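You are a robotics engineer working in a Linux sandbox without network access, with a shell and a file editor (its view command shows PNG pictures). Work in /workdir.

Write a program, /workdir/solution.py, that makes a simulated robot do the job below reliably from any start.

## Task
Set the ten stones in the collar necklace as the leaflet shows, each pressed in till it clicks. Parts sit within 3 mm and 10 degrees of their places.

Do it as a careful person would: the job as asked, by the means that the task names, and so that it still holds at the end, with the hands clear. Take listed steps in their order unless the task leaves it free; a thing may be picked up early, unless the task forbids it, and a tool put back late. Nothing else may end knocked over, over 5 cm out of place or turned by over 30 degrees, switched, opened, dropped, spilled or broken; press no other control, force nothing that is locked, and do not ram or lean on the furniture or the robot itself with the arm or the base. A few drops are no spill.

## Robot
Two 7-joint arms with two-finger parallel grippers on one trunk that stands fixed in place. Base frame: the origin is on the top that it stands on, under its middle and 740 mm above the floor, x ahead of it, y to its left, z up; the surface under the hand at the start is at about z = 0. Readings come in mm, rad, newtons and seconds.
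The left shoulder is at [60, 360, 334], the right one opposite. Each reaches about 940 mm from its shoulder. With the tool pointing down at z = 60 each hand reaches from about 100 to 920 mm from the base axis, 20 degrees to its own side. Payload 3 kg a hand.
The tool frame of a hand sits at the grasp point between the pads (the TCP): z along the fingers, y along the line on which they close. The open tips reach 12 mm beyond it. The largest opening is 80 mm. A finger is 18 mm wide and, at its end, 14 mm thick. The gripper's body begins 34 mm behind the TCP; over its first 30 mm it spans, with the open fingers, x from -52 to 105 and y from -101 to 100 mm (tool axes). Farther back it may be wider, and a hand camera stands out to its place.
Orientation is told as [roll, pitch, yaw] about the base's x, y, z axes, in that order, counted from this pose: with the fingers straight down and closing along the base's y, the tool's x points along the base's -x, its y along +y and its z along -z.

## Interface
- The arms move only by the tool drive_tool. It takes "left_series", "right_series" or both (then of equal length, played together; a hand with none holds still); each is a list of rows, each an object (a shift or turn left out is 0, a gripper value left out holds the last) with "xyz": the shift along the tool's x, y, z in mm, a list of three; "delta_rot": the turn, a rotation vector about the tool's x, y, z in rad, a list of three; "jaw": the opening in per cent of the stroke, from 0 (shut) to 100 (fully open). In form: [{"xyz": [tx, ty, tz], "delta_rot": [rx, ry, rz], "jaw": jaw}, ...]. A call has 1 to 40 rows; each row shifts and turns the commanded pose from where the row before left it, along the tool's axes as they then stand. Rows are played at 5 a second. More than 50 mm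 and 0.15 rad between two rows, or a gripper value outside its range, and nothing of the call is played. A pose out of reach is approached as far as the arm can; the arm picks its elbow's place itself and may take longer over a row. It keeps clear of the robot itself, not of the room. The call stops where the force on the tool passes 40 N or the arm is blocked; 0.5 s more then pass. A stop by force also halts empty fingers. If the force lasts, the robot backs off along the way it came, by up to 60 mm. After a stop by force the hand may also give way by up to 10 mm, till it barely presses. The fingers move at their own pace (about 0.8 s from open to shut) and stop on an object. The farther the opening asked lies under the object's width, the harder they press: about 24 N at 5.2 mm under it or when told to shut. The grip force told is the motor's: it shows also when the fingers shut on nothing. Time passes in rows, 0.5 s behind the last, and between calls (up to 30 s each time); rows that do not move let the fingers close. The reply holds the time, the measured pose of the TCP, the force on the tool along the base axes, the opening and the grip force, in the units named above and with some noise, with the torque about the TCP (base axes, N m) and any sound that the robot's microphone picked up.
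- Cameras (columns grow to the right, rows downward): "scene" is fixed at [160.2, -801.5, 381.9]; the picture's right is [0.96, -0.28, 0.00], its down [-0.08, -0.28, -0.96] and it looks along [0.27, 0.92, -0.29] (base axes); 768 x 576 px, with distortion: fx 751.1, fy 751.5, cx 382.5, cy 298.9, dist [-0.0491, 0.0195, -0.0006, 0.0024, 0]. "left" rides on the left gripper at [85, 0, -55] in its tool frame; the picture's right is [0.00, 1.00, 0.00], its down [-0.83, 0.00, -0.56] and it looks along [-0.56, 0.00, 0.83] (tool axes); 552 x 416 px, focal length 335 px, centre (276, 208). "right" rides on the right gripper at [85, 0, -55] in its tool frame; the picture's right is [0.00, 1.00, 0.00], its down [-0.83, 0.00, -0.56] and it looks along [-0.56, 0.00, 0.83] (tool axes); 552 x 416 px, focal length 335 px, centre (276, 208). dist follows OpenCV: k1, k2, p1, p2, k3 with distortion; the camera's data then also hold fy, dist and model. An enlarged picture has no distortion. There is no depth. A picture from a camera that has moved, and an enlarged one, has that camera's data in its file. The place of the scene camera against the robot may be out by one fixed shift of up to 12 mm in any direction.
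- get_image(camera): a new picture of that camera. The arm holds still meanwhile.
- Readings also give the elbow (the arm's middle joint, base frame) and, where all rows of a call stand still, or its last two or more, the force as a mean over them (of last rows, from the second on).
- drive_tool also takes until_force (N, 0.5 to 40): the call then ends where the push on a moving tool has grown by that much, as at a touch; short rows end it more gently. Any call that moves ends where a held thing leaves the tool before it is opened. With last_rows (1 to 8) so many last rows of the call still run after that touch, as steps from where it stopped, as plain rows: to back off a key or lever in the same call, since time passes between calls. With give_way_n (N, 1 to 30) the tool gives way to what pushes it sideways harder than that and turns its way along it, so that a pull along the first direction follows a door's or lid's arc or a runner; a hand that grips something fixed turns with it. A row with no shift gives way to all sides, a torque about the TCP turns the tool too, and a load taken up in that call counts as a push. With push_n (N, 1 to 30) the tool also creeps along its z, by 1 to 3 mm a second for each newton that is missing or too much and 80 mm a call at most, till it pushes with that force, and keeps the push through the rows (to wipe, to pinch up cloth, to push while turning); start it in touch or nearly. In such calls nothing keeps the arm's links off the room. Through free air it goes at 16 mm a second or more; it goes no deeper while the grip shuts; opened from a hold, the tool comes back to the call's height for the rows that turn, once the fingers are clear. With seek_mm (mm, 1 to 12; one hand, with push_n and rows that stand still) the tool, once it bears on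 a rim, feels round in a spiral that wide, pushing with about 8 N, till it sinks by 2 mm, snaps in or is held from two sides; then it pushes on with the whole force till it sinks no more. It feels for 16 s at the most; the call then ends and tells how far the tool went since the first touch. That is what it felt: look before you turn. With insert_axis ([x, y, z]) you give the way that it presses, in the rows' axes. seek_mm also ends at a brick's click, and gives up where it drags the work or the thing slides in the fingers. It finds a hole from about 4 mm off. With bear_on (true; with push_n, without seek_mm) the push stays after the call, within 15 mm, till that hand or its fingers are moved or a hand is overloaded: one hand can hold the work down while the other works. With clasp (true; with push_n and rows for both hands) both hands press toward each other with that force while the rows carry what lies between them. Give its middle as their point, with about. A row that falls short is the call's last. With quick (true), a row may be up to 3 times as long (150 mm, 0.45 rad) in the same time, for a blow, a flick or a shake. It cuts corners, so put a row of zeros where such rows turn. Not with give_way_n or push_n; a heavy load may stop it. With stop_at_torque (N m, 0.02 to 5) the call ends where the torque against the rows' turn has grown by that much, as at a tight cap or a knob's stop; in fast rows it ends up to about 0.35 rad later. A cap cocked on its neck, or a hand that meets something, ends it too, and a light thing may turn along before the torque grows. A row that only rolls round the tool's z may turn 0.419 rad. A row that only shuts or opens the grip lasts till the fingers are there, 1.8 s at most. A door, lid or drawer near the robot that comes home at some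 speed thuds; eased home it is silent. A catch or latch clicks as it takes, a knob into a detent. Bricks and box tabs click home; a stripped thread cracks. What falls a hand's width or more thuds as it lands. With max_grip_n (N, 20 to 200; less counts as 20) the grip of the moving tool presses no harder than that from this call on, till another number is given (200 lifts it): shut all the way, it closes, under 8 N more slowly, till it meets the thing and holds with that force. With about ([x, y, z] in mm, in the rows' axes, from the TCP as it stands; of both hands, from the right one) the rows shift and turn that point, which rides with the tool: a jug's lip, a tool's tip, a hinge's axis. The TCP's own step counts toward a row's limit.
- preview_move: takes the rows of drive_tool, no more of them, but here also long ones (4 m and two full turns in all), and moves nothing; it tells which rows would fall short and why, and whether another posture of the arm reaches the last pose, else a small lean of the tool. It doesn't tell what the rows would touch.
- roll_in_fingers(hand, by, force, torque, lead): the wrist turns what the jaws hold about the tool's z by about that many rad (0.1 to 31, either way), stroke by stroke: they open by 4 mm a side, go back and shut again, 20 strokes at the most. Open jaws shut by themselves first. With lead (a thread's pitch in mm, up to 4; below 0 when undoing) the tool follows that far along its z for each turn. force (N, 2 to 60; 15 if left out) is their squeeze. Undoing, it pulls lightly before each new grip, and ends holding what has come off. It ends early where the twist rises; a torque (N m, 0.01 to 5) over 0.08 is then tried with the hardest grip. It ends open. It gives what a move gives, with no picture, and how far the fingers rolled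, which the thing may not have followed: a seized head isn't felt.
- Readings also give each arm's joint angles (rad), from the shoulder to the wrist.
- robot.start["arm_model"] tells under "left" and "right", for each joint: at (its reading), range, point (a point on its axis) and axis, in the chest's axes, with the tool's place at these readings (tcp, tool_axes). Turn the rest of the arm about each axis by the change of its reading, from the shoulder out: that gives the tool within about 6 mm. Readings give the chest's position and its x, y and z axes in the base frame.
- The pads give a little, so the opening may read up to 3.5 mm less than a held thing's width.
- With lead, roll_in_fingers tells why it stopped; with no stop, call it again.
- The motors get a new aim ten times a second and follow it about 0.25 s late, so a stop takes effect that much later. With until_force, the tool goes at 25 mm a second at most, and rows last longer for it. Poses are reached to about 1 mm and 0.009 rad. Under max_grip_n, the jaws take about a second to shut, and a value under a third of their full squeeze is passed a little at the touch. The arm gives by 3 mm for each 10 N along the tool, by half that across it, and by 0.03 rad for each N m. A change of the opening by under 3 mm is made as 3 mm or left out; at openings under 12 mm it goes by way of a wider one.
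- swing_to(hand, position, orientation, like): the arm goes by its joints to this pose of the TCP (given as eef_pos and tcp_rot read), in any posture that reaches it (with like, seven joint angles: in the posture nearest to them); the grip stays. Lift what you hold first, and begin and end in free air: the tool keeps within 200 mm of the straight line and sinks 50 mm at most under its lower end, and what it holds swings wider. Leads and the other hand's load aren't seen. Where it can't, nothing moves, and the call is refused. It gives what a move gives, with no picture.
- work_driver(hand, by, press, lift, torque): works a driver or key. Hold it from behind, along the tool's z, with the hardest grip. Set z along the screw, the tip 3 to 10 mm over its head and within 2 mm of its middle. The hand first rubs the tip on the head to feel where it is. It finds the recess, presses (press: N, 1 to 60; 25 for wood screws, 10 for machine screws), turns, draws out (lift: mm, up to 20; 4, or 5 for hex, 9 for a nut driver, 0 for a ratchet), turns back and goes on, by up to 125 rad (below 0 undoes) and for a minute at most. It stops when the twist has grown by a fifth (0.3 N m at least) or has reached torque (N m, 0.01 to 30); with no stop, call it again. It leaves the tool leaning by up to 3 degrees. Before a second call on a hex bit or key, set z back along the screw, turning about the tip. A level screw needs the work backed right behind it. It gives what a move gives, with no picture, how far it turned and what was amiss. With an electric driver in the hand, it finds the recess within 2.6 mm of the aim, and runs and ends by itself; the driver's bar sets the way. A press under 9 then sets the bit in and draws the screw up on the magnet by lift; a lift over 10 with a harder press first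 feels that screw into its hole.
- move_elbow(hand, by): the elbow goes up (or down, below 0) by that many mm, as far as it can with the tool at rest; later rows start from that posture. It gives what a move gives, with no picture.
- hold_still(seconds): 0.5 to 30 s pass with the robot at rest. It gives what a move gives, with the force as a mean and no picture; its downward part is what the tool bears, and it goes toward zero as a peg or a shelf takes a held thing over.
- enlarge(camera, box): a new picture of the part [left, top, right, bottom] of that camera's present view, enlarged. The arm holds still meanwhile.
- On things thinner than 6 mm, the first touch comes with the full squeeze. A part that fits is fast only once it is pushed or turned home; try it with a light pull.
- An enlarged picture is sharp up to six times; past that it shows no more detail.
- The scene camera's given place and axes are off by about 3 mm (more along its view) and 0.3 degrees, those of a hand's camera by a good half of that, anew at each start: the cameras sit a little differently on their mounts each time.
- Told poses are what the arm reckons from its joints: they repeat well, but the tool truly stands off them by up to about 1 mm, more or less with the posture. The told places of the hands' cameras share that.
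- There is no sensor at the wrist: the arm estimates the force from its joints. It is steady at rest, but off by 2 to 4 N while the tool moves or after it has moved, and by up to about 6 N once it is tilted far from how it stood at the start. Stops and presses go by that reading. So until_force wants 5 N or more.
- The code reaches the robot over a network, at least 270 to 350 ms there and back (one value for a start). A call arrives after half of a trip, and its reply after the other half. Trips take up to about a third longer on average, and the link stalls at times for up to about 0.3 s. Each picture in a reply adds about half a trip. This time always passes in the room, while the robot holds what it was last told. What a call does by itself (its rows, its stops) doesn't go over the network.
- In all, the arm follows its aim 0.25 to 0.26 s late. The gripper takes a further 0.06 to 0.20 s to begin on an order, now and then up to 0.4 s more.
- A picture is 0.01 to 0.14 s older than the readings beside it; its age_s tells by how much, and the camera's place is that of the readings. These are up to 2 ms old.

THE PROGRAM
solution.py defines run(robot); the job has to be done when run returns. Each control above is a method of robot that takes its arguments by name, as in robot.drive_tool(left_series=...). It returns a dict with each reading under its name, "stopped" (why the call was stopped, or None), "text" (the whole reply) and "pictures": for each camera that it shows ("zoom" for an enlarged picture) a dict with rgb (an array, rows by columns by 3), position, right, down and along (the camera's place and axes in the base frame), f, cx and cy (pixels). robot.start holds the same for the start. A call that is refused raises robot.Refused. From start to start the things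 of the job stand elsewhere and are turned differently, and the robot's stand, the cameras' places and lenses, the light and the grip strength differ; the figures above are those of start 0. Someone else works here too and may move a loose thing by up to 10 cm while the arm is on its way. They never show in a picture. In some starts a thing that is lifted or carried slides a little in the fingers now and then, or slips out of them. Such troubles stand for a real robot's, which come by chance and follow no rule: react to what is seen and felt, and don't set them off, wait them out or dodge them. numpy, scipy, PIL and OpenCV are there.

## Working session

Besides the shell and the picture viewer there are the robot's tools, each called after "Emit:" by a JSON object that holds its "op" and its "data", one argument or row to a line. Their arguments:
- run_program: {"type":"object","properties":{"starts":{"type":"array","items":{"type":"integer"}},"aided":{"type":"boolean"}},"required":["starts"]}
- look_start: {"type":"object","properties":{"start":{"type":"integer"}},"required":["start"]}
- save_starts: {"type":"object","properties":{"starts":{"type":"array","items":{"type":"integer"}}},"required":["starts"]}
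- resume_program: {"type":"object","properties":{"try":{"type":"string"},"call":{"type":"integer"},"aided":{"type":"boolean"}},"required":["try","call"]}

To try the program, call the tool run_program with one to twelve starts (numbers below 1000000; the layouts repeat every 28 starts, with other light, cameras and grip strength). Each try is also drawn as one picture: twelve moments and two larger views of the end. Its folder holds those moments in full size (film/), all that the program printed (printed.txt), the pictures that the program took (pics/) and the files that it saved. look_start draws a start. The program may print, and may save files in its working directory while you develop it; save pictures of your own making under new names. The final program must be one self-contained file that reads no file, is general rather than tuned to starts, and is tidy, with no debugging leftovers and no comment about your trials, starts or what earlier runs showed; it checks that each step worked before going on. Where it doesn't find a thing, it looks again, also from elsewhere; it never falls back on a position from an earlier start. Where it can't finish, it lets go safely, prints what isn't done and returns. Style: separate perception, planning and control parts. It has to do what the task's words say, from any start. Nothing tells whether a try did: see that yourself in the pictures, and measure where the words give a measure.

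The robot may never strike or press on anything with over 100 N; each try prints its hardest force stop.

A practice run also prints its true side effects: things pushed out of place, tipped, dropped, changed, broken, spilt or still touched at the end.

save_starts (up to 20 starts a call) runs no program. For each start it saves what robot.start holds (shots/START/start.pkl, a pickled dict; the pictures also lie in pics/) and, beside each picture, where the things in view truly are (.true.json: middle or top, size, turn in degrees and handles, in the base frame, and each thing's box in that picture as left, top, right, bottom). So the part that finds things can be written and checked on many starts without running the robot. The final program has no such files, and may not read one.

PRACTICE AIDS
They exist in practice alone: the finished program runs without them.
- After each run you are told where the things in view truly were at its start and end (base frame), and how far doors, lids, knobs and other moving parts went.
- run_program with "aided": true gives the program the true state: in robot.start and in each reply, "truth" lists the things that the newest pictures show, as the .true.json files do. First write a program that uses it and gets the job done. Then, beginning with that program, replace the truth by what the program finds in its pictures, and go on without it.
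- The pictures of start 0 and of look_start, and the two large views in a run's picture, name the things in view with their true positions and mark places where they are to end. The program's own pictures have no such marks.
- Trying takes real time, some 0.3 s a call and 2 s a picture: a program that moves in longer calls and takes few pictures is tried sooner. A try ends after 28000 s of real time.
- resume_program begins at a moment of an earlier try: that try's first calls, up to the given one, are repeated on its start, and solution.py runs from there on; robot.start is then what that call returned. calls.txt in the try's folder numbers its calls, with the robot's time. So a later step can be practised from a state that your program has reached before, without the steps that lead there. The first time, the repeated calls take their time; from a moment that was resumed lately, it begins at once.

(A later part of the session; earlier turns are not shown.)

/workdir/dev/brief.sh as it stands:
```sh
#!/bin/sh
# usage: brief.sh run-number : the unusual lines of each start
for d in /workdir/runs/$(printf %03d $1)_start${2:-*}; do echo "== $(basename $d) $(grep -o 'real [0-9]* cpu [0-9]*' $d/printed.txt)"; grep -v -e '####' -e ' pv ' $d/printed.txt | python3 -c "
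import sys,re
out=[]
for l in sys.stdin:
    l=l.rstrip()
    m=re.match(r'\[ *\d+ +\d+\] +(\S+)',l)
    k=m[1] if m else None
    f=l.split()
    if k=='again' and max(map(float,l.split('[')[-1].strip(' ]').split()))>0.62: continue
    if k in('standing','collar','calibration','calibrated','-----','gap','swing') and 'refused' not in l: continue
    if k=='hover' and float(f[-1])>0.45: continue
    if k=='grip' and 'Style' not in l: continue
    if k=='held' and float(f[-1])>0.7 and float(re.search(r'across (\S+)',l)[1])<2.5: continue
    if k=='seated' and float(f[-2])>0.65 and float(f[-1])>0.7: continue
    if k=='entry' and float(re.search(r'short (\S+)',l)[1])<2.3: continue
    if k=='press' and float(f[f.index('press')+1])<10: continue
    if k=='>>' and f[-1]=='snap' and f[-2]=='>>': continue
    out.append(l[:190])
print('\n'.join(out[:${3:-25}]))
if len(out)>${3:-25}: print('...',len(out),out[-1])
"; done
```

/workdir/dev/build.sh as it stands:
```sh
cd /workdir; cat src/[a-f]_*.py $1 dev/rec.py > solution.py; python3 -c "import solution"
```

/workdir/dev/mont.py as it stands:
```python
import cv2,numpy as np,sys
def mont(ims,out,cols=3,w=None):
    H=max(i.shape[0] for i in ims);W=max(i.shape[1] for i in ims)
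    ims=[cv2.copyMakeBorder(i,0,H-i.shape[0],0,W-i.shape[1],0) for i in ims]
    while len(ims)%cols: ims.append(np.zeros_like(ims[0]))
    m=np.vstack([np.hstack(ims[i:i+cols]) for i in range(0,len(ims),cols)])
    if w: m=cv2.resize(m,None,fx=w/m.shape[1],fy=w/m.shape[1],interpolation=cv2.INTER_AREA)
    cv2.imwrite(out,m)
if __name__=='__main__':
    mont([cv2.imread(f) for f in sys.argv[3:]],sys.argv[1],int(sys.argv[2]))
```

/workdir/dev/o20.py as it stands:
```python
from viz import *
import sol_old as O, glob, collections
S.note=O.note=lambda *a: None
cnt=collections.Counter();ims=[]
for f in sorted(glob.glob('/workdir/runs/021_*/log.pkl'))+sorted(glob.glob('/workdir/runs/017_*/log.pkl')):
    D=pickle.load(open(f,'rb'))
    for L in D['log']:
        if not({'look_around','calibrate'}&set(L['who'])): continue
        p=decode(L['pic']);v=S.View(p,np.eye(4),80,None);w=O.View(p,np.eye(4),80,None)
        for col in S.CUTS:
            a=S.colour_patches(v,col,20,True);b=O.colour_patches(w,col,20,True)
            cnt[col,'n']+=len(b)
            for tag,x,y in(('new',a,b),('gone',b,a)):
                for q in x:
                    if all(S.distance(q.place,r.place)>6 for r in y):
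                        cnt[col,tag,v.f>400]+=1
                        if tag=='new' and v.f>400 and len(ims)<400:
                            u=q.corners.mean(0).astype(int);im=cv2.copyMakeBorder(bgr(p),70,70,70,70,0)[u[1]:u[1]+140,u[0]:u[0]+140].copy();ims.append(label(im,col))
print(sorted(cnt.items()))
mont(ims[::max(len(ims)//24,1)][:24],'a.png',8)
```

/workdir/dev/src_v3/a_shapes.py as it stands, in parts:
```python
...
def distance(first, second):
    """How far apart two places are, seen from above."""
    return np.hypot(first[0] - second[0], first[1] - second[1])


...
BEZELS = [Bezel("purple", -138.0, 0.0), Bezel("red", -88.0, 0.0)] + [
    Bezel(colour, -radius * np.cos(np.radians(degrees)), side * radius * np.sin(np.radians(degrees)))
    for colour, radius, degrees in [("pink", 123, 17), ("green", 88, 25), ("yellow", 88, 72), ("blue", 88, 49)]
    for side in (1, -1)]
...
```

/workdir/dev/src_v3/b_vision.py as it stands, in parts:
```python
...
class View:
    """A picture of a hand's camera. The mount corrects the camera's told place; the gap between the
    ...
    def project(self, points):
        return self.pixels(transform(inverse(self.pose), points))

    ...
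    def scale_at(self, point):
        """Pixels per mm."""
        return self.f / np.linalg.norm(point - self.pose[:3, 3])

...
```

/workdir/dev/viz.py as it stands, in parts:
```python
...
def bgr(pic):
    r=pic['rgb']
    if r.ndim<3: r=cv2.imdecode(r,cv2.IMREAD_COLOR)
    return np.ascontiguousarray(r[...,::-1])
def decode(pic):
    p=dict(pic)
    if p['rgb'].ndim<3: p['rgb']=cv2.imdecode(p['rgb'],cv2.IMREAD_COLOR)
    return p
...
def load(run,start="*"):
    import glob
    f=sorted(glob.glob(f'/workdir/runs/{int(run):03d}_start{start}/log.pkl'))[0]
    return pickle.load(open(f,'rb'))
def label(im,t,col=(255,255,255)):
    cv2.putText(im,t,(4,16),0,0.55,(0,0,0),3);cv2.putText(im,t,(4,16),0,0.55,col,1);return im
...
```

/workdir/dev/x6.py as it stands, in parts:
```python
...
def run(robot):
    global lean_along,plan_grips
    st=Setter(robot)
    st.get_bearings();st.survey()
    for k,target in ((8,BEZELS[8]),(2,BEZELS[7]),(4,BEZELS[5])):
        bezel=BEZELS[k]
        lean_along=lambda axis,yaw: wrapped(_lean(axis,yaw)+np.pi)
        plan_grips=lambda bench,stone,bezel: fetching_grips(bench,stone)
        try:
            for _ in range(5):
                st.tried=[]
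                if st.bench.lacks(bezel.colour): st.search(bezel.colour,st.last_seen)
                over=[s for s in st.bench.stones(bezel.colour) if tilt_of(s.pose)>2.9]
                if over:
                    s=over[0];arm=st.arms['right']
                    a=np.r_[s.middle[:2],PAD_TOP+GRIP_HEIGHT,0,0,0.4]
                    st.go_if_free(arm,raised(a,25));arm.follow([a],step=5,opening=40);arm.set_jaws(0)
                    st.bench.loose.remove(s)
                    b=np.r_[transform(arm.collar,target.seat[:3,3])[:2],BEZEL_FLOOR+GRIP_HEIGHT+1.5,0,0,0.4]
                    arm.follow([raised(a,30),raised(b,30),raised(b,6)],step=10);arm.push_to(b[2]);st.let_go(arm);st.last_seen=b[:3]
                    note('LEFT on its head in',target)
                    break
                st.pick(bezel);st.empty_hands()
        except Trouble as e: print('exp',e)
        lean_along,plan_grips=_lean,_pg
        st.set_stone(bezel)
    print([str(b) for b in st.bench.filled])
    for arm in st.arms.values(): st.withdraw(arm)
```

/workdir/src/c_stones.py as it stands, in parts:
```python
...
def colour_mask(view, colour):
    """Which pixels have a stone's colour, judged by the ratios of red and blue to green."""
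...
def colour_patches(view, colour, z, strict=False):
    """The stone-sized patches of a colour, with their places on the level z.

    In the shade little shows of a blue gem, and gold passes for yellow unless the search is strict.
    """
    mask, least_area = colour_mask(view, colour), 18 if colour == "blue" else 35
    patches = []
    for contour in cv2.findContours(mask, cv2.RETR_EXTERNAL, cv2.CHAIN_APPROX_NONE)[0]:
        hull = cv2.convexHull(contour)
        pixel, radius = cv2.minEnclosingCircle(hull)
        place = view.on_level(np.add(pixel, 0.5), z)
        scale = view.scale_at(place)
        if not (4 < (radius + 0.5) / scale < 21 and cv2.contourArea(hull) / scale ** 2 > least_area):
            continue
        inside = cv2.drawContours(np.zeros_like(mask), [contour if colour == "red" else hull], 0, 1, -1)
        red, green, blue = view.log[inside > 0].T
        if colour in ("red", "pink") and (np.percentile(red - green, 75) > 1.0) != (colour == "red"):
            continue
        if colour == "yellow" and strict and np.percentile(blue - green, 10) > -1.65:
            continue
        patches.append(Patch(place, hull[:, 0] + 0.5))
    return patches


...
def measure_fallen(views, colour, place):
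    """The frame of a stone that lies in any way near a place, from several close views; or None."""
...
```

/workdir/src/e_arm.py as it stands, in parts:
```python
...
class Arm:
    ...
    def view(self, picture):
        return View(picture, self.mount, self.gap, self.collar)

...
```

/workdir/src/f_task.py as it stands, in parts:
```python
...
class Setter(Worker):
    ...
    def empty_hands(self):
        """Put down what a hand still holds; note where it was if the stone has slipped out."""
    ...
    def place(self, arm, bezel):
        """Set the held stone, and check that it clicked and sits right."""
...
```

```bash
cd /workdir; python3 - <<'E'
s=open('dev/x6.py').read()
s=s.replace("        bezel=BEZELS[k]\n","        bezel=BEZELS[k];st.empty_hands()\n")
open('dev/x6.py','w').write(s)
E
sh dev/build.sh dev/x6.py
```

```text
(no output)
```

Emit:
{"op": "run_program", "data": {
  "starts": [20,5],
  "aided": true
}}

```text
start 20: the program ran to its end; ended at 2227 s after 1548 calls; force stops 0; side effects: none; picture: runs/026_start20/film.png
truly, at the start (base frame, mm): oval stone middle [319.0, -182.0, 8.0], turned -49.0 degrees; pear stone middle [396.0, 158.0, 8.0], turned -172.0 degrees; square stone middle [272.0, 191.0, 8.0], turned -157.0 degrees; round stone middle [301.0, 302.0, 8.0], turned -78.0 degrees; round stone middle [517.0, -105.0, 8.0], turned 130.0 degrees; square stone middle [408.0, -334.0, 8.0], turned 174.0 degrees; round stone middle [278.0, 136.0, 8.0], turned 43.0 degrees; round stone middle [304.0, -302.0, 8.0], turned 74.0 degrees; round stone middle [519.0, 125.0, 8.0], turned 77.0 degrees; leaflet middle [659.0, -96.0, 133.0], turned -92.0 degrees; sealed paste carton middle [690.0, 360.0, 45.0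], turned -86.0 degrees
truly, at the end (base frame, mm): oval stone middle [319.0, -182.0, 8.0], turned -49.0 degrees; pear stone middle [396.0, 158.0, 8.0], turned -172.0 degrees; square stone middle [315.0, -3.0, 31.0], turned -90.0 degrees; round stone middle [187.0, -11.0, 8.0], turned -8.0 degrees; round stone middle [301.0, 302.0, 8.0], turned -78.0 degrees; round stone middle [368.0, -124.0, 31.0], turned 44.0 degrees; square stone middle [408.0, -334.0, 8.0], turned 174.0 degrees; round stone middle [337.0, 26.0, 31.0], turned 1.0 degrees; round stone middle [304.0, -302.0, 8.0], turned 74.0 degrees; round stone middle [277.0, -4.0, 31.0], turned -90.0 degrees; sealed paste carton middle [690.0, 360.0, 45.0], turned -86.0 degrees; leaflet middle [659.0, -96.0, 133.0], turned -92.0 degrees
#####################################################################################################################################################################################################################################################################################################################################################################################################################################################################################################################################################################################################################################################################################################################################################################################################################################################################################################################################################################################################################################################################################################################################################################################################################################################################################################################################################################################################################################################################################################################################################################################################################################################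############################################################################################################################################################################################################################################################################################################################################################################################################################################################################################################################################################################################################################################################################################################################################################################################################################################################################################################################# real 1498 cpu 74

start 5: the program ran to its end; ended at 1645 s after 1172 calls; force stops 0; side effects: none; picture: runs/026_start5/film.png
truly, at the start (base frame, mm): oval stone middle [374.0, -157.0, 8.0], turned -69.0 degrees; pear stone middle [464.0, -38.0, 8.0], turned 54.0 degrees; square stone middle [353.0, 173.0, 8.0], turned -10.0 degrees; round stone middle [127.0, -232.0, 8.0], turned -164.0 degrees; round stone middle [374.0, 224.0, 8.0], turned -36.0 degrees; round stone middle [234.0, -151.0, 8.0], turned 105.0 degrees; square stone middle [129.0, -44.0, 8.0], turned 68.0 degrees; round stone middle [237.0, 291.0, 8.0], turned -70.0 degrees; round stone middle [285.0, -178.0, 8.0], turned -143.0 degrees; round stone middle [336.0, 307.0, 8.0], turned -144.0 degrees; sealed paste carton middle [640.0, 410.0, 45.0], turned -86.0 degrees; leaflet middle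 [604.0, -8.0, 133.0], turned -89.0 degrees
truly, at the end (base frame, mm): oval stone middle [374.0, -157.0, 8.0], turned -69.0 degrees; pear stone middle [464.0, -38.0, 8.0], turned 54.0 degrees; square stone middle [265.0, 47.0, 31.0], turned -90.0 degrees; round stone middle [127.0, -232.0, 8.0], turned -164.0 degrees; round stone middle [374.0, 224.0, 8.0], turned -36.0 degrees; round stone middle [317.0, -74.0, 31.0], turned -105.0 degrees; square stone middle [129.0, -44.0, 8.0], turned 68.0 degrees; round stone middle [287.0, 76.0, 31.0], turned -120.0 degrees; round stone middle [285.0, -178.0, 8.0], turned -143.0 degrees; round stone middle [227.0, 46.0, 31.0], turned 149.0 degrees; sealed paste carton middle [640.0, 410.0, 45.0], turned -86.0 degrees
########################################################################################################################################################################################################################################################################################################################################################################################################################################################################################################################################################################################################################################################################################################################################################################################################################################################################################################################################################################################################################################################################################################################################################################################################################################################################################################################################################################################################################################################################################################################################################################################################################################################################################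########################################################################################################################################################################################################################################################################################################################################################################################################################################################################################################################################################################################################################################################################################################################################################################################################################################################################################## real 1177 cpu 57
```

```bash
cd /workdir; for s in 5 20; do sh dev/brief.sh 26 $s 400 | grep -v "still lies\|fallen first\|grip \|put down" | cut -c1-130 | awk 'NR<=48'; done
```

```text
== 026_start5 real 1177 cpu 57
[128   172] fallen blue 3 [334.5  14.   28.5] tilt 90.0 0.79
[160   231] ELBOW [21.0, 441.1, 648.1] [447.3, 244.4, 346.1] [0.742, -0.494, -0.412, 2.491, -0.213, 1.115, 0.466]
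[172   253] fallen blue 2 [330.8  11.9  28.1] tilt 137.0 0.62
[212   325] fallen blue 3 [333.5  10.7  26.9] tilt 180.0 0.79
[223   352] LEFT on its head in left blue stone
[296   478] fallen blue 3 [287.3  77.4  29.8] tilt 180.0 0.66
[330   544] fallen blue 3 [369.6  12.6  28.6] tilt 90.0 0.83
[423   702] fallen pink 3 [334.7  14.3  28.5] tilt 90.0 0.78
[460   770] fallen pink 3 [332.    9.2  28.6] tilt 135.0 0.68
[500   839] fallen pink 3 [334.4  10.7  26.8] tilt 180.0 0.82
[511   867] LEFT on its head in right yellow stone
[695  1197] fallen green 3 [332.3 -23.5  28.9] tilt 91.0 0.71
[735  1270] fallen green 3 [336.1   7.4  27.2] tilt 180.0 0.74
[746  1298] LEFT on its head in right green stone
[842  1472] fallen green 3 [265.  -26.8  30.1] tilt 176.0 0.77
[885  1552] fallen green 3 [334.6  14.4  29. ] tilt 92.0 0.68
['left blue stone', 'left pink stone', 'left green stone']
elbows 441.1 -428.0
== 026_start20 real 1498 cpu 74
[121   168] fallen blue 3 [387.6 -44.1  28.5] tilt 90.0 0.78
[158   236] fallen blue 3 [421.9 -40.6  26.7] tilt 180.0 0.82
[166   256] LEFT on its head in left blue stone
[249   409] fallen blue 2 [337.4  25.9  30. ] tilt 178.0 0.65
[282   466] fallen blue 3 [421.  -43.   28.2] tilt 89.0 0.69
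[360   603] fallen pink 3 [418.5 -40.3  30.1] tilt 45.0 0.76
[388   651] fallen pink 3 [418.5 -40.   28.3] tilt 90.0 0.66
[427   725] fallen pink 2 [383.2 -39.8  27.8] tilt 136.0 0.75
[455   774] fallen pink 3 [385.4 -40.3  26.9] tilt 180.0 0.83
[463   794] LEFT on its head in right yellow stone
[583  1037]    >> stopped in row 4 (left hand): the held thing left the tool; the commanded pose is now the measured one
left pink stone: the left hand stopped in row 4 (left hand): the held thing left the tool; the commanded pose is now the measured 
[603  1072] fallen pink 3 [385.5 -36.3  26.9] tilt 180.0 0.87
[609  1087] fallen pink 3 [385.7 -36.2  26.6] tilt 180.0 0.85
[744  1352] fallen pink 3 [388.  -34.8  28.4] tilt 90.0 0.64
[988  1840] fallen green 3 [388.5 -35.3  28.5] tilt 92.0 0.65
[1015  1888] fallen green 3 [421.5 -37.8  26.8] tilt 179.0 0.78
[1023  1908] LEFT on its head in right green stone
[1108  2067] fallen green 2 [316.3 -77.7  30.4] tilt 177.0 0.72
[1122  2099] held green [1.59 0.75 2.3 ] across 2.88 [2.9 0.1 3.8] 0.86
[1124  2105]    >> stopped in row 9 (right hand): the held thing left the tool; the commanded pose is now the measured one
left green stone: the right hand stopped in row 9 (right hand): the held thing left the tool; the commanded pose is now the measur
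[1149  2151] fallen green 3 [316.  -58.3  33.8] tilt 22.0 0.59
['left blue stone', 'left pink stone', 'left green stone']
elbows 420.9 -417.0
```

```bash
cd /workdir; sh dev/build.sh; cd dev; cat > o19.py <<'E'
from viz import *
ims=[]
for st,P,n0,n1 in((20,np.array([368,-124,31.]),463,583),(5,np.array([317,-74,31.]),511,650)):
  D=load(26,st);k=0
  for L in D['log']:
    if n0<=L['n']<=n1 and 'views_round' in L['who'] and L['pic']['f']>400:
        v=S.View(decode(L['pic']),np.eye(4),80,None)
        u=v.project(P);r=int(18*v.scale_at(P))
        if not (r<u[0]<552-r and r<u[1]<416-r) or k>=5: continue
        x,y=u.astype(int);k+=1
        lg=v.log[y-r:y+r,x-r:x+r];red=lg[...,0]-lg[...,1];blue=lg[...,2]-lg[...,1];m=(red>0.6)&(blue>-0.5)
        if m.sum(): print(L['n'],round(v.scale_at(P),2),round(m.sum()/v.scale_at(P)**2),'red',np.percentile(red[m],[10,50,90]).round(2),'blue',np.percentile(blue[m],[10,50,90]).round(2),[round(S.colour_mask(v,c)[y-r:y+r,x-r:x+r].sum()/v.scale_at(P)**2) for c in('pink','red')])
        ims.append(label(cv2.resize(bgr(L['pic'])[y-r:y+r,x-r:x+r],(200,200)),str(L['n'])))
  del D
mont(ims[:10],'a.png',5)
E
python3 o19.py
```

```text
556 4.02 47 red [0.66 0.76 0.8 ] blue [-0.27 -0.02  0.07] [30, 40]
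561 7.56 36 red [0.65 0.73 0.78] blue [-0.37 -0.02  0.07] [21, 32]
563 7.74 38 red [0.64 0.72 0.76] blue [-0.33  0.04  0.12] [27, 34]
565 7.59 35 red [0.65 0.73 0.77] blue [-0.23 -0.1  -0.03] [12, 32]
567 4.78 28 red [0.63 0.69 0.74] blue [-0.39  0.01  0.08] [21, 25]
616 3.95 46 red [0.63 0.72 0.75] blue [-0.27 -0.06  0.01] [26, 38]
622 4.72 27 red [0.62 0.67 0.72] blue [-0.32 -0.04  0.04] [17, 24]
627 4.08 40 red [0.62 0.71 0.75] blue [-0.16 -0.04  0.01] [28, 37]
629 4.64 26 red [0.61 0.67 0.69] blue [-0.26 -0.04  0.02] [17, 23]
```

View /workdir/dev/a.png

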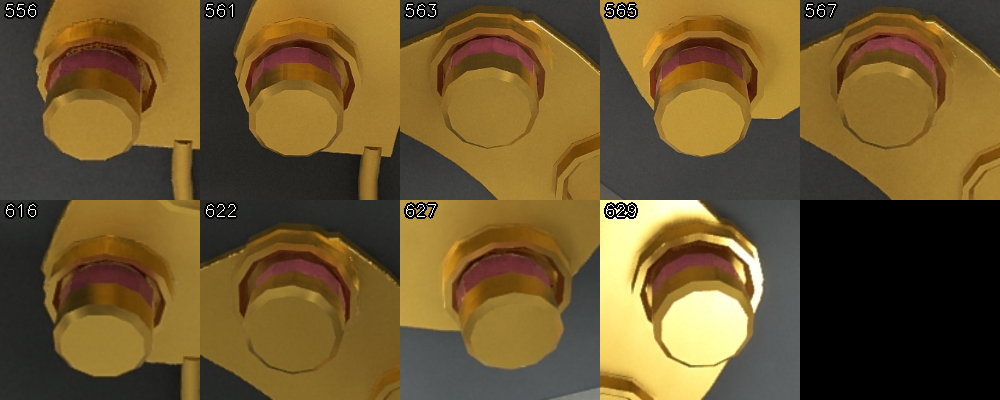

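```bash
cd /workdir; python3 - <<'E'
p='src/c_stones.py'; s=open(p).read()
s=s.replace('''    In the shade little shows of a blue gem, and gold passes for yellow unless the search is strict.
    """
    mask, least_area = colour_mask(view, colour), 18 if colour == "blue" else 35
''','''    From close by, a strip of a gem will do. Gold in the shade passes for yellow, unless the search is strict.
    """
    mask = colour_mask(view, colour)
''')
s=s.replace('''        scale = view.scale_at(place)
        if not (4 <''','''        scale = view.scale_at(place)
        least_area = 18 if scale > 3 and colour not in ("yellow", "gold") else 35
        if not (4 <''')
open(p,'w').write(s)
E
sh dev/build.sh; cd dev; cat > o21.py <<'E'
from viz import *
for st,P,n0,n1 in((20,np.array([368,-124,31.]),463,583),(5,np.array([317,-74,31.]),511,650)):
  D=load(26,st)
  for L in D['log']:
    if n0<=L['n']<=n1 and 'views_for_search' in L['who'] and L['pic']['f']>400:
        v=S.View(decode(L['pic']),np.eye(4),80,None)
        print(st,L['n'],[p.place.round() for p in S.colour_patches(v,'pink',31.7,True) if S.distance(p.place,P)<20])
  for c in [c for c in D['calls'] if c['fn']=='measure_fallen' and c['out'] is None and c['args'][0]=='pink' and S.distance(c['args'][1],P)<20][:4]:
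    vs=[]
    for i,po,g,co in zip(c['pics'],c['poses'],c['gaps'],c['collars']):
        v=S.View(decode(D['log'][i]['pic']),np.eye(4),g,co);v.pose=po;vs.append(v)
    S.measure_fallen(vs,*c['args'])
  del D
E
python3 o21.py | grep -v '\[\]'; python3 o20.py 2>&1 | head -1 | cut -c1-600
```

```text
20 556 [array([ 360., -124.,   32.])]
20 567 [array([ 370., -132.,   32.])]
[  0     0] fallen first 0.85
[  0     0] fallen pink 2 [ 369.3 -124.2   29.6] tilt 180.0 0.85
[  0     0] fallen first 0.88
[  0     0] fallen pink 2 [ 369.2 -124.2   29.6] tilt 180.0 0.88
[  0     0] fallen first 0.8
[  0     0] fallen pink 2 [ 369.4 -124.2   29.6] tilt 180.0 0.81
5 616 [array([312., -73.,  32.])]
5 622 [array([318., -79.,  32.])]
5 627 [array([318., -68.,  32.])]
5 629 [array([324., -72.,  32.])]
[(('blue', 'n'), 389), (('blue', 'new', False), 1), (('blue', 'new', True), 3), (('green', 'n'), 430), (('green', 'new', True), 3), (('pink', 'n'), 471), (('pink', 'new', True), 3), (('purple', 'n'), 299), (('red', 'n'), 232), (('yellow', 'n'), 565)]
```

```bash
cd /workdir; sh dev/build.sh dev/drop.py
```

```text
(no output)
```

Emit:
{"op": "run_program", "data": {
  "starts": [6,15,22,3],
  "aided": true
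}}

```text
start 6: the program ran to its end; ended at 1612 s after 1183 calls; force stops 0; side effects: none; picture: runs/027_start6/film.png
truly, at the start (base frame, mm): oval stone middle [509.0, -198.0, 8.0], turned 106.0 degrees; pear stone middle [202.0, -99.0, 8.0], turned -131.0 degrees; square stone middle [199.0, -29.0, 8.0], turned 65.0 degrees; round stone middle [127.0, -197.0, 8.0], turned -12.0 degrees; round stone middle [224.0, 156.0, 8.0], turned -122.0 degrees; round stone middle [312.0, -190.0, 8.0], turned -76.0 degrees; square stone middle [328.0, -323.0, 8.0], turned 94.0 degrees; round stone middle [370.0, 320.0, 8.0], turned 74.0 degrees; round stone middle [168.0, 19.0, 8.0], turned -141.0 degrees; round stone middle [125.0, 141.0, 8.0], turned 76.0 degrees; leaflet middle [648.0, -25.0, 133.0], turned -92.0 degrees; sealed paste carton middle [690.0, 360.0, 45.0], turned -86.0 degrees; end loop middle [425.0, -656.0, 16.0], turned -90.0 degrees
truly, at the end (base frame, mm): oval stone middle [307.0, -40.0, 31.0], turned 90.0 degrees; pear stone middle [261.0, -40.0, 31.0], turned -90.0 degrees; square stone middle [315.0, -3.0, 31.0], turned 90.0 degrees; round stone middle [337.0, -106.0, 31.0], turned -90.0 degrees; round stone middle [368.0, 44.0, 31.0], turned -150.0 degrees; round stone middle [277.0, -76.0, 31.0], turned 60.0 degrees; square stone middle [315.0, -77.0, 31.0], turned -180.0 degrees; round stone middle [337.0, 26.0, 31.0], turned 150.0 degrees; round stone middle [368.0, -124.0, 31.0], turned 60.0 degrees; round stone middle [277.0, -4.0, 31.0], turned 0.0 degrees; sealed paste carton middle [690.0, 360.0, 45.0], turned -86.0 degrees
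################################################################################################################################################################################################################################################################################################################################################################################################################################################################################################################################################################################################################################################################################################################################################################################################################################################################################################################################################################################################################################################################################################################################################################################################################################################################################################################################################################################################################################################################################################################################################################################################################################################################################################################################################################################################################################################################################################################################################################################################################################################################################################################################################################################################################################################################################################################################################################################################################################################################################################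################################################################################## real 1142 cpu 60

start 15: the program ran to its end; ended at 1660 s after 1226 calls; force stops 0; side effects: none; picture: runs/027_start15/film.png
truly, at the start (base frame, mm): oval stone middle [109.0, 35.0, 8.0], turned -31.0 degrees; pear stone middle [254.0, 266.0, 8.0], turned 81.0 degrees; square stone middle [289.0, 218.0, 8.0], turned -55.0 degrees; round stone middle [310.0, -80.0, 8.0], turned -91.0 degrees; round stone middle [131.0, -44.0, 8.0], turned -18.0 degrees; round stone middle [289.0, -169.0, 8.0], turned -60.0 degrees; square stone middle [335.0, -193.0, 8.0], turned -55.0 degrees; round stone middle [189.0, 299.0, 8.0], turned -40.0 degrees; round stone middle [143.0, -159.0, 8.0], turned 121.0 degrees; round stone middle [107.0, 80.0, 8.0], turned 3.0 degrees; leaflet middle [606.0, -18.0, 133.0], turned -90.0 degrees; sealed paste carton middle [640.0, 460.0, 45.0], turned -86.0 degrees
truly, at the end (base frame, mm): oval stone middle [257.0, 60.0, 31.0], turned -91.0 degrees; pear stone middle [211.0, 60.0, 31.0], turned -90.0 degrees; square stone middle [265.0, 97.0, 31.0], turned -90.0 degrees; round stone middle [287.0, -6.0, 31.0], turned -179.0 degrees; round stone middle [318.0, 144.0, 31.0], turned 180.0 degrees; round stone middle [227.0, 24.0, 31.0], turned -120.0 degrees; square stone middle [265.0, 23.0, 31.0], turned 90.0 degrees; round stone middle [287.0, 126.0, 31.0], turned -30.0 degrees; round stone middle [318.0, -24.0, 31.0], turned 1.0 degrees; round stone middle [227.0, 96.0, 31.0], turned -150.0 degrees; sealed paste carton middle [640.0, 460.0, 45.0], turned -86.0 degrees
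################################################################################################################################################################################################################################################################################################################################################################################################################################################################################################################################################################################################################################################################################################################################################################################################################################################################################################################################################################################################################################################################################################################################################################################################################################################################################################################################################################################################################################################################################################################################################################################################################################################################################################################################################################################################################################################################################################################################################################################################################################################################################################################################################################################################################################################################################################################################################################################################################################################################################################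################################################################################## real 1218 cpu 74

start 22: the program ran to its end; ended at 1644 s after 1242 calls; force stops 0; side effects: none; picture: runs/027_start22/film.png
truly, at the start (base frame, mm): oval stone middle [336.0, -229.0, 8.0], turned -6.0 degrees; pear stone middle [384.0, 223.0, 8.0], turned -12.0 degrees; square stone middle [180.0, 37.0, 8.0], turned -25.0 degrees; round stone middle [161.0, -194.0, 8.0], turned 34.0 degrees; round stone middle [527.0, 202.0, 8.0], turned 74.0 degrees; round stone middle [522.0, -27.0, 8.0], turned -10.0 degrees; square stone middle [157.0, -42.0, 8.0], turned -147.0 degrees; round stone middle [116.0, 208.0, 8.0], turned -84.0 degrees; round stone middle [367.0, -95.0, 8.0], turned 92.0 degrees; round stone middle [455.0, 213.0, 8.0], turned 40.0 degrees; leaflet middle [652.0, -6.0, 133.0], turned -90.0 degrees; sealed paste carton middle [690.0, 460.0, 45.0], turned -86.0 degrees
truly, at the end (base frame, mm): oval stone middle [307.0, 60.0, 31.0], turned 90.0 degrees; pear stone middle [261.0, 60.0, 31.0], turned -90.0 degrees; square stone middle [315.0, 97.0, 31.0], turned 90.0 degrees; round stone middle [337.0, -6.0, 31.0], turned 120.0 degrees; round stone middle [368.0, 144.0, 31.0], turned -180.0 degrees; round stone middle [277.0, 24.0, 31.0], turned -30.0 degrees; square stone middle [315.0, 23.0, 31.0], turned -180.0 degrees; round stone middle [337.0, 126.0, 31.0], turned 150.0 degrees; round stone middle [368.0, -24.0, 31.0], turned 31.0 degrees; round stone middle [277.0, 96.0, 31.0], turned -60.0 degrees; sealed paste carton middle [690.0, 460.0, 45.0], turned -86.0 degrees
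################################################################################################################################################################################################################################################################################################################################################################################################################################################################################################################################################################################################################################################################################################################################################################################################################################################################################################################################################################################################################################################################################################################################################################################################################################################################################################################################################################################################################################################################################################################################################################################################################################################################################################################################################################################################################################################################################################################################################################################################################################################################################################################################################################################################################################################################################################################################################################################################################################################################################################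################################################################################## real 1228 cpu 79

start 3: the program ran to its end; ended at 1570 s after 1124 calls; force stops 0; side effects: none; picture: runs/027_start3/film.png
truly, at the start (base frame, mm): oval stone middle [426.0, -214.0, 8.0], turned 134.0 degrees; pear stone middle [331.0, 162.0, 8.0], turned 147.0 degrees; square stone middle [238.0, 114.0, 8.0], turned -35.0 degrees; round stone middle [355.0, -376.0, 8.0], turned 121.0 degrees; round stone middle [401.0, 147.0, 8.0], turned 105.0 degrees; round stone middle [476.0, -238.0, 8.0], turned -171.0 degrees; square stone middle [333.0, -200.0, 8.0], turned -30.0 degrees; round stone middle [292.0, 285.0, 8.0], turned -133.0 degrees; round stone middle [95.0, -132.0, 8.0], turned -47.0 degrees; round stone middle [402.0, 95.0, 8.0], turned -15.0 degrees; leaflet middle [636.0, 5.0, 133.0], turned -93.0 degrees; sealed paste carton middle [690.0, 360.0, 45.0], turned -86.0 degrees
truly, at the end (base frame, mm): oval stone middle [307.0, -40.0, 31.0], turned -90.0 degrees; pear stone middle [261.0, -40.0, 31.0], turned -90.0 degrees; square stone middle [315.0, -3.0, 31.0], turned -90.0 degrees; round stone middle [337.0, 26.0, 31.0], turned 120.0 degrees; round stone middle [368.0, 44.0, 31.0], turned -120.0 degrees; round stone middle [277.0, -76.0, 31.0], turned 59.0 degrees; square stone middle [315.0, -77.0, 31.0], turned -88.0 degrees; round stone middle [531.0, 30.0, 9.0], turned 87.0 degrees; round stone middle [368.0, -124.0, 31.0], turned 90.0 degrees; round stone middle [277.0, -4.0, 31.0], turned -30.0 degrees; sealed paste carton middle [690.0, 360.0, 45.0], turned -86.0 degrees
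################################################################################################################################################################################################################################################################################################################################################################################################################################################################################################################################################################################################################################################################################################################################################################################################################################################################################################################################################################################################################################################################################################################################################################################################################################################################################################################################################################################################################################################################################################################################################################################################################################################################################################################################################################################################################################################################################################################################################################################################################################################################################################################################################################################################################################################################################################################################################################################################################################################################################################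################################################################################## real 1120 cpu 84
```

```bash
cd /workdir; sh dev/brief.sh 27 3 400 | grep -v "still lies\|fallen first" | cut -c1-150 | tail -32; grep -h "collar \[\|^\[.*collar" runs/027_start3/printed.txt | head -1; for s in 6 15 22; do sh dev/brief.sh 27 $s 400 | grep -v "still lies\|fallen\|grip \|put down\|DROP\|TRUTH\|on purpose" | cut -c1-150; done
```

```text
[621  1031] fallen green 3 [384.  -73.3  29. ] tilt 92.0 0.65
[621  1031] TRUTH near green [384. -70.  32.] [('squa', [383.0, -74.0, 29.0], 157.0, 90)]
[627  1044] grip left [384.53 -72.03  36.06  -0.37   0.16  -1.98] 18.1 32 6.29 4 Style(pitch=-0.4, along=0, side=0, high=False)
[634  1055] held green [ 0.07 -0.73 -0.1 ] across 0.34 [-1.5  0.3  0.1] 0.7
[638  1065] put down [388.   -43.29  36.65   0.46   0.46  -0.79] tilt 0.53
[688  1145] DROP plate [308. -75.] 0 6
left yellow stone: dropped on purpose
[704  1175] fallen yellow 3 [ 258.6 -168.4    8.7] tilt 90.0 0.77
[704  1175] TRUTH near yellow [ 258. -168.   12.] [('roun', [258.0, -169.0, 9.0], -113.0, 90)]
[707  1185] grip left [ 258.08 -172.41   14.74    0.      0.     -1.7 ] 17.2 23 22.02 4 Style(pitch=0.0, along=4, side=0, high=False)
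[718  1203] put down [387.84 -42.25  35.64   0.     0.    -0.79] tilt 1.55
[738  1238] fallen yellow 3 [386.5 -39.9  27.9] tilt 90.0 0.93
[738  1238] TRUTH near yellow [383. -40.  32.] [('roun', [386.0, -40.0, 28.0], -44.0, 90)]
[738  1238] grip right [385.61 -40.91  36.06   0.29  -0.27   0.82] 16.5 30 4.64 4 Style(pitch=-0.4, along=0, side=0, high=False)
[745  1254] held yellow [ 2.18  1.26 -0.78] across 0.82 [-4.2 10.8 -1.2] 0.7
[749  1263] put down [388.75 -34.07  36.5   -0.46   0.46   0.79] tilt 0.35
[793  1333] DROP bench [ 312. -205.] 0.78 6
right yellow stone: dropped on purpose
[836  1405] DROP clamp [438.  27.] 0 2
left blue stone: dropped on purpose
[854  1436] fallen blue 3 [531.8  31.    8.6] tilt 90.0 0.81
[854  1436] TRUTH near blue [528.  32.  12.] [('roun', [531.0, 30.0, 9.0], 87.0, 90)]
right blue stone: there is no such stone that a hand can get at
[891  1509] fallen blue 3 [531.8  31.2   8.9] tilt 90.0 0.81
[891  1509] TRUTH near blue [529.  31.  12.] [('roun', [531.0, 30.0, 9.0], 87.0, 90)]
right blue stone: there is no such stone that a hand can get at
right blue stone: there is no such stone that a hand can get at
[912  1546] fallen blue 3 [531.8  31.2   8.7] tilt 90.0 0.86
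[912  1546] TRUTH near blue [529.  31.  12.] [('roun', [531.0, 30.0, 9.0], 87.0, 90)]
right blue stone: there is no such stone that a hand can get at
Not set: right blue stone
elbows 432.1 -438.1
[  8    16] collar [396. -36.] 0.0 leaflet [542.  14.] -2.0
== 027_start6 real 1142 cpu 60
[ 91   115] again purple [0. 0. 0.] [0.]
middle purple stone: the stone is no longer where it was
[409   630]    >> stopped in row 5 (right hand): the held thing left the tool; the commanded pose is now the measured one
left green stone: the right hand stopped in row 5 (right hand): the held thing left the tool; the commanded pose is now the measured one
[586   940] again yellow [ 0.1 -0.4  0. ] [0.01]
left yellow stone: the stone is no longer where it was
[732  1196] held yellow [-2.66 -3.22  0.16] across 2.79 [ 15.9 -10.6   0.6] 0.96
[971  1596] seated left green stone [0.11 0.22 0.09] [0.1 0.1 0.2] 0.65 0.97
All ten stones are set.
elbows 438.9 -437.1
== 027_start15 real 1218 cpu 74
[327   542]    >> stopped in row 9 (right hand): the held thing left the tool; the commanded pose is now the measured one
left pink stone: the right hand stopped in row 9 (right hand): the held thing left the tool; the commanded pose is now the measured one
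[529   889] ELBOW [241.9, 449.9, 589.9] [333.2, 67.7, 129.6] [-0.841, 0.531, 1.162, 2.793, -1.192, -0.052, -0.143]
[530   890] ELBOW [240.9, 447.9, 590.9] [333.5, 67.7, 129.7] [-0.84, 0.525, 1.164, 2.798, -1.161, -0.058, -0.169]
[531   891] ELBOW [240.1, 445.9, 591.8] [333.6, 67.7, 129.7] [-0.838, 0.518, 1.166, 2.805, -1.126, -0.065, -0.199]
[532   892] ELBOW [240.1, 446.0, 593.0] [333.4, 67.7, 129.7] [-0.836, 0.517, 1.166, 2.805, -1.127, -0.065, -0.197]
[533   893] ELBOW [237.2, 443.0, 595.1] [333.3, 67.8, 129.5] [-0.836, 0.504, 1.175, 2.82, -1.044, -0.077, -0.267]
[770  1307] held yellow [ 0.5 -1.6  0.1] across 1.02 [-0.1  1.3  2.1] 0.68
[872  1484]    >> stopped in row 4 (left hand): the held thing left the tool; the commanded pose is now the measured one
left blue stone: the left hand stopped in row 4 (left hand): the held thing left the tool; the commanded pose is now the measured one
[884  1509] again blue [ 0.8 -0.4 -0. ] [0.06]
left blue stone: the stone is no longer where it was
[931  1582] held blue [ 2.47 -0.75  0.39] across 2.55 [ 0.2  0.1 -0.1] 0.87
[932  1584]    >> stopped in row 5 (right hand): the held thing left the tool; the commanded pose is now the measured one
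right blue stone: the right hand stopped in row 5 (right hand): the held thing left the tool; the commanded pose is now the measured one
All ten stones are set.
elbows 449.9 -428.0
== 027_start22 real 1228 cpu 79
[188   282] held red [ 0.88  0.17 -0.01] across 0.89 [ 0.6  0.4 -0. ] 0.61
[219   332] again pink [ 0.1  2.7 -0. ] [0.01]
left pink stone: the stone is no longer where it was
[325   516] ELBOW [26.0, 467.9, 640.0] [402.0, 169.8, 420.3] [0.984, -0.578, -0.389, 2.36, -0.211, 1.332, 0.703]
All ten stones are set.
elbows 467.9 -433.8
```

```bash
cd /workdir; sh dev/build.sh; cat dev/o11.py; cat dev/rest.py | head -30
```

```text
from viz import *
from solution import *
import time
S.note=lambda *a: None
st=pickle.load(open('/workdir/shots/13/start.pkl','rb'))
K={h:S.Kinematics(st,h) for h in S.SIDES}
R_=pickle.load(open('rest.pkl','rb'));bad=[];T=0;costs=[]
for i,(k,kind,pose) in enumerate(R_):
    col=flat_frame([345,395][i//10%2],[-40,10,60][i//20%3],0,0)
    b=Bench(col,flat_frame(col[0,3]+160,col[1,3],0,0));b.filled=BEZELS[:k]
    s=Stone(BEZELS[k].colour,col@pose,False);b.record(s)
    t=time.time()
    g=next((g for g in plan_grips(b,s,BEZELS[k]) if K[g.hand].posture(g.station) is not None),None)
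    t=time.time()-t;T+=t
    if g is None: bad.append(i);print(i,kind,BEZELS[k],transform(pose,s.cut.middle).round(),round(np.degrees(tilt_of(pose))),round(np.degrees(s.bearing)),round(t,1))
    else: costs.append(g.cost)
print(len(bad),'of',len(R_),T,np.percentile(costs,[10,50,75,90,97]))
# plausible resting poses of dropped stones (quasi-static descent on a height map); collar frame
import sys,pickle,numpy as np
sys.path.insert(0,'/workdir')
import solution as S,cv2
from scipy.spatial.transform import Rotation as R
ST=0.4;X0,Y0=-260,-220;NX,NY=int(400/ST),int(440/ST)
def px(poly): return np.round((poly-[X0,Y0])[:,::-1]/ST*16).astype(np.int32)
def hmap(filled):
    H=np.zeros((NX,NY),np.float32)
    def put(poly,z): cv2.fillConvexPoly(H,px(poly),float(z),8,4)
    for poly,z in sorted([(S.PAD,20)]+S.PLATE+S.BAND+S.CLAMPS+S.PAD_BRACKETS+S.RIMS,key=lambda a:a[1]): put(poly,z)
    for b in S.BEZELS:
        put(b.outline(0.6),23)
        if b in filled:
            c=b.cut
            put(b.outline(0),23+11.67)
            for t in np.linspace(0,1,6): put(c.girdle[:,:2]*(1-t)+c.table[:,:2]*t+[b.x,b.y],23+11.67+t*3.8)
    return H
def surf(cut):
    h=cut.body;P=[]
    for a,b,c in h.points[h.simplices]:
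        n=int(max(np.linalg.norm(a-b),np.linalg.norm(a-c),np.linalg.norm(c-b))/1.5)+1
        P+=[a+(b-a)*i/n+(c-a)*j/n for i in range(n+1) for j in range(n+1-i)]
    P=np.array(P);P[P[:,2]<1.01,2]=0
    _,i=np.unique(np.round(P/0.9),axis=0,return_index=True);return P[i]-cut.middle
def settle(H,P,xy,rot,rng):
    def z(xy,rot):
        Q=P@rot.T;return (H[((Q[:,0]+xy[0]-X0)/ST+.5).astype(int),((Q[:,1]+xy[1]-Y0)/ST+.5).astype(int)]-Q[:,2]).max()
    best=z(xy,rot);bad=0
    while bad<120:
```

```bash
cd /workdir; ls; ls dev | head -80; wc -l src/*; cat dev/build.sh; cat dev/rec.py
```

```text
dev
pics
runs
shots
solution.py
src
start0
P.json
a.png
b.png
brief.sh
build.sh
cal_collar.py
cal_stone.py
col.py
drop.py
fallen.pkl
geo.py
lib0.py
lib1.py
m2.py
mont.py
o1.py
o10.py
o11.py
o12.py
o13.py
o14.py
o15.py
o16.py
o17.py
o17a.txt
o17b.txt
o18.py
o18a.txt
o18b.txt
o19.py
o2.py
o20.py
o21.py
o2b.py
o3.py
o4.py
o5.py
o6.py
o7.py
o8.py
o9.py
rec.py
rest.pkl
rest.py
sheet.py
sheet0.png
sheet12.png
sheet18.png
sheet24.png
sheet6.png
sol_021.py
sol_old.py
src_v1
src_v2
src_v3
t1.py
t10.py
t2.py
t20.py
t21.py
t22.py
t23.py
t24.py
t25.py
t26.py
t27.py
t3.py
t4.py
t5.py
t6.py
t7.py
t8.py
t9.py
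viz.py
x1.py
x2.py
x3.py
x4.py
x5.py
x6.py
  257 src/a_shapes.py
  288 src/b_vision.py
  300 src/c_stones.py
  479 src/d_plan.py
  166 src/e_arm.py
  520 src/f_task.py
 2010 total
cd /workdir; cat src/[a-f]_*.py $1 dev/rec.py > solution.py; python3 -c "import solution"


# ---- development only
import pickle as _pk, time as _time, traceback as _tb
_LOG=[];_T=[0,0,0,0]
def note(*a):
    print(f"[{_T[0]:3d} {_T[1]:5.0f}]",*a)
class _Rec:
    def __init__(s,r): s._r=r;s.start=r.start;s.Refused=r.Refused;s._last=r.start
    def __getattr__(s,n):
        def f(**k):
            r=getattr(s._r,n)(**k)
            if n!='preview_move': _T[0]+=1
            if 't' in r: _T[1]=r['t'];s._last={a:b for a,b in r.items() if a!='pictures'}
            if 'left_elbow' in r:
                _T[2]=max(_T[2],r['left_elbow'][1]);_T[3]=min(_T[3],r['right_elbow'][1])
                if r['left_elbow'][1]>440: note('ELBOW',r['left_elbow'],r['left_eef_pos'],r['left_joint angles'])
            if r.get('stopped') or r.get('heard'): note('   >>',r.get('stopped') or '',r.get('heard',''))
            if n=='preview_move' and 'short' in r['text']: note('   pv',r['text'][10:110])
            for c,p in (r.get('pictures') or {}).items():
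                _LOG.append(dict(n=_T[0],cam=k.get('camera'),pic={a:(b if a!='rgb' else cv2.imencode('.png',b)[1]) for a,b in p.items()},reading={a:b for a,b in s._last.items() if a not in('pictures','text')},truth=r.get('truth'),who=[f.name for f in _tb.extract_stack()][-5:-1]))
            return r
        return f
_CALLS=[]
_vi=View.__init__
def _vinit(s,*a): _vi(s,*a);s.idx=len(_LOG)-1
View.__init__=_vinit
def _wrap(name):
    fn=globals()[name]
    def g(*a,**k):
        out=fn(*a,**k)
        if name=='measure_fallen': _CALLS.append(dict(fn=name,pics=[v.idx for v in a[0]],poses=[v.pose for v in a[0]],gaps=[v.gap for v in a[0]],collars=[v.collar for v in a[0]],args=a[1:],out=out))
        elif isinstance(a[0],View): _CALLS.append(dict(fn=name,pic=a[0].idx,pose=a[0].pose,gap=a[0].gap,collar=a[0].collar,args=[x if isinstance(x,(str,float,int,list,tuple,np.ndarray)) and not(isinstance(x,list) and x and isinstance(x[0],Bezel)) else BEZELS.index(x) if isinstance(x,Bezel) else (x.colour,x.pose.copy()) if isinstance(x,Stone) else None for x in a[1:]],out=out.pose if isinstance(out,Stone) else out))
        return out
    globals()[name]=g
for _n in ('measure_standing','measure_held','refit_collar','is_seated','measure_fallen'):
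    if _n in globals(): _wrap(_n)
_run=run
def run(robot):
    np.set_printoptions(suppress=True,linewidth=200)
    t0=_time.time();c0=_time.process_time()
    try: _run(_Rec(robot))
    except Exception: print(_tb.format_exc())
    finally:
        _pk.dump(dict(log=_LOG,calls=_CALLS),open('log.pkl','wb'))
        print('elbows',_T[2],_T[3]);print('#'*2600,'real',round(_time.time()-t0),'cpu',round(_time.process_time()-c0))
```

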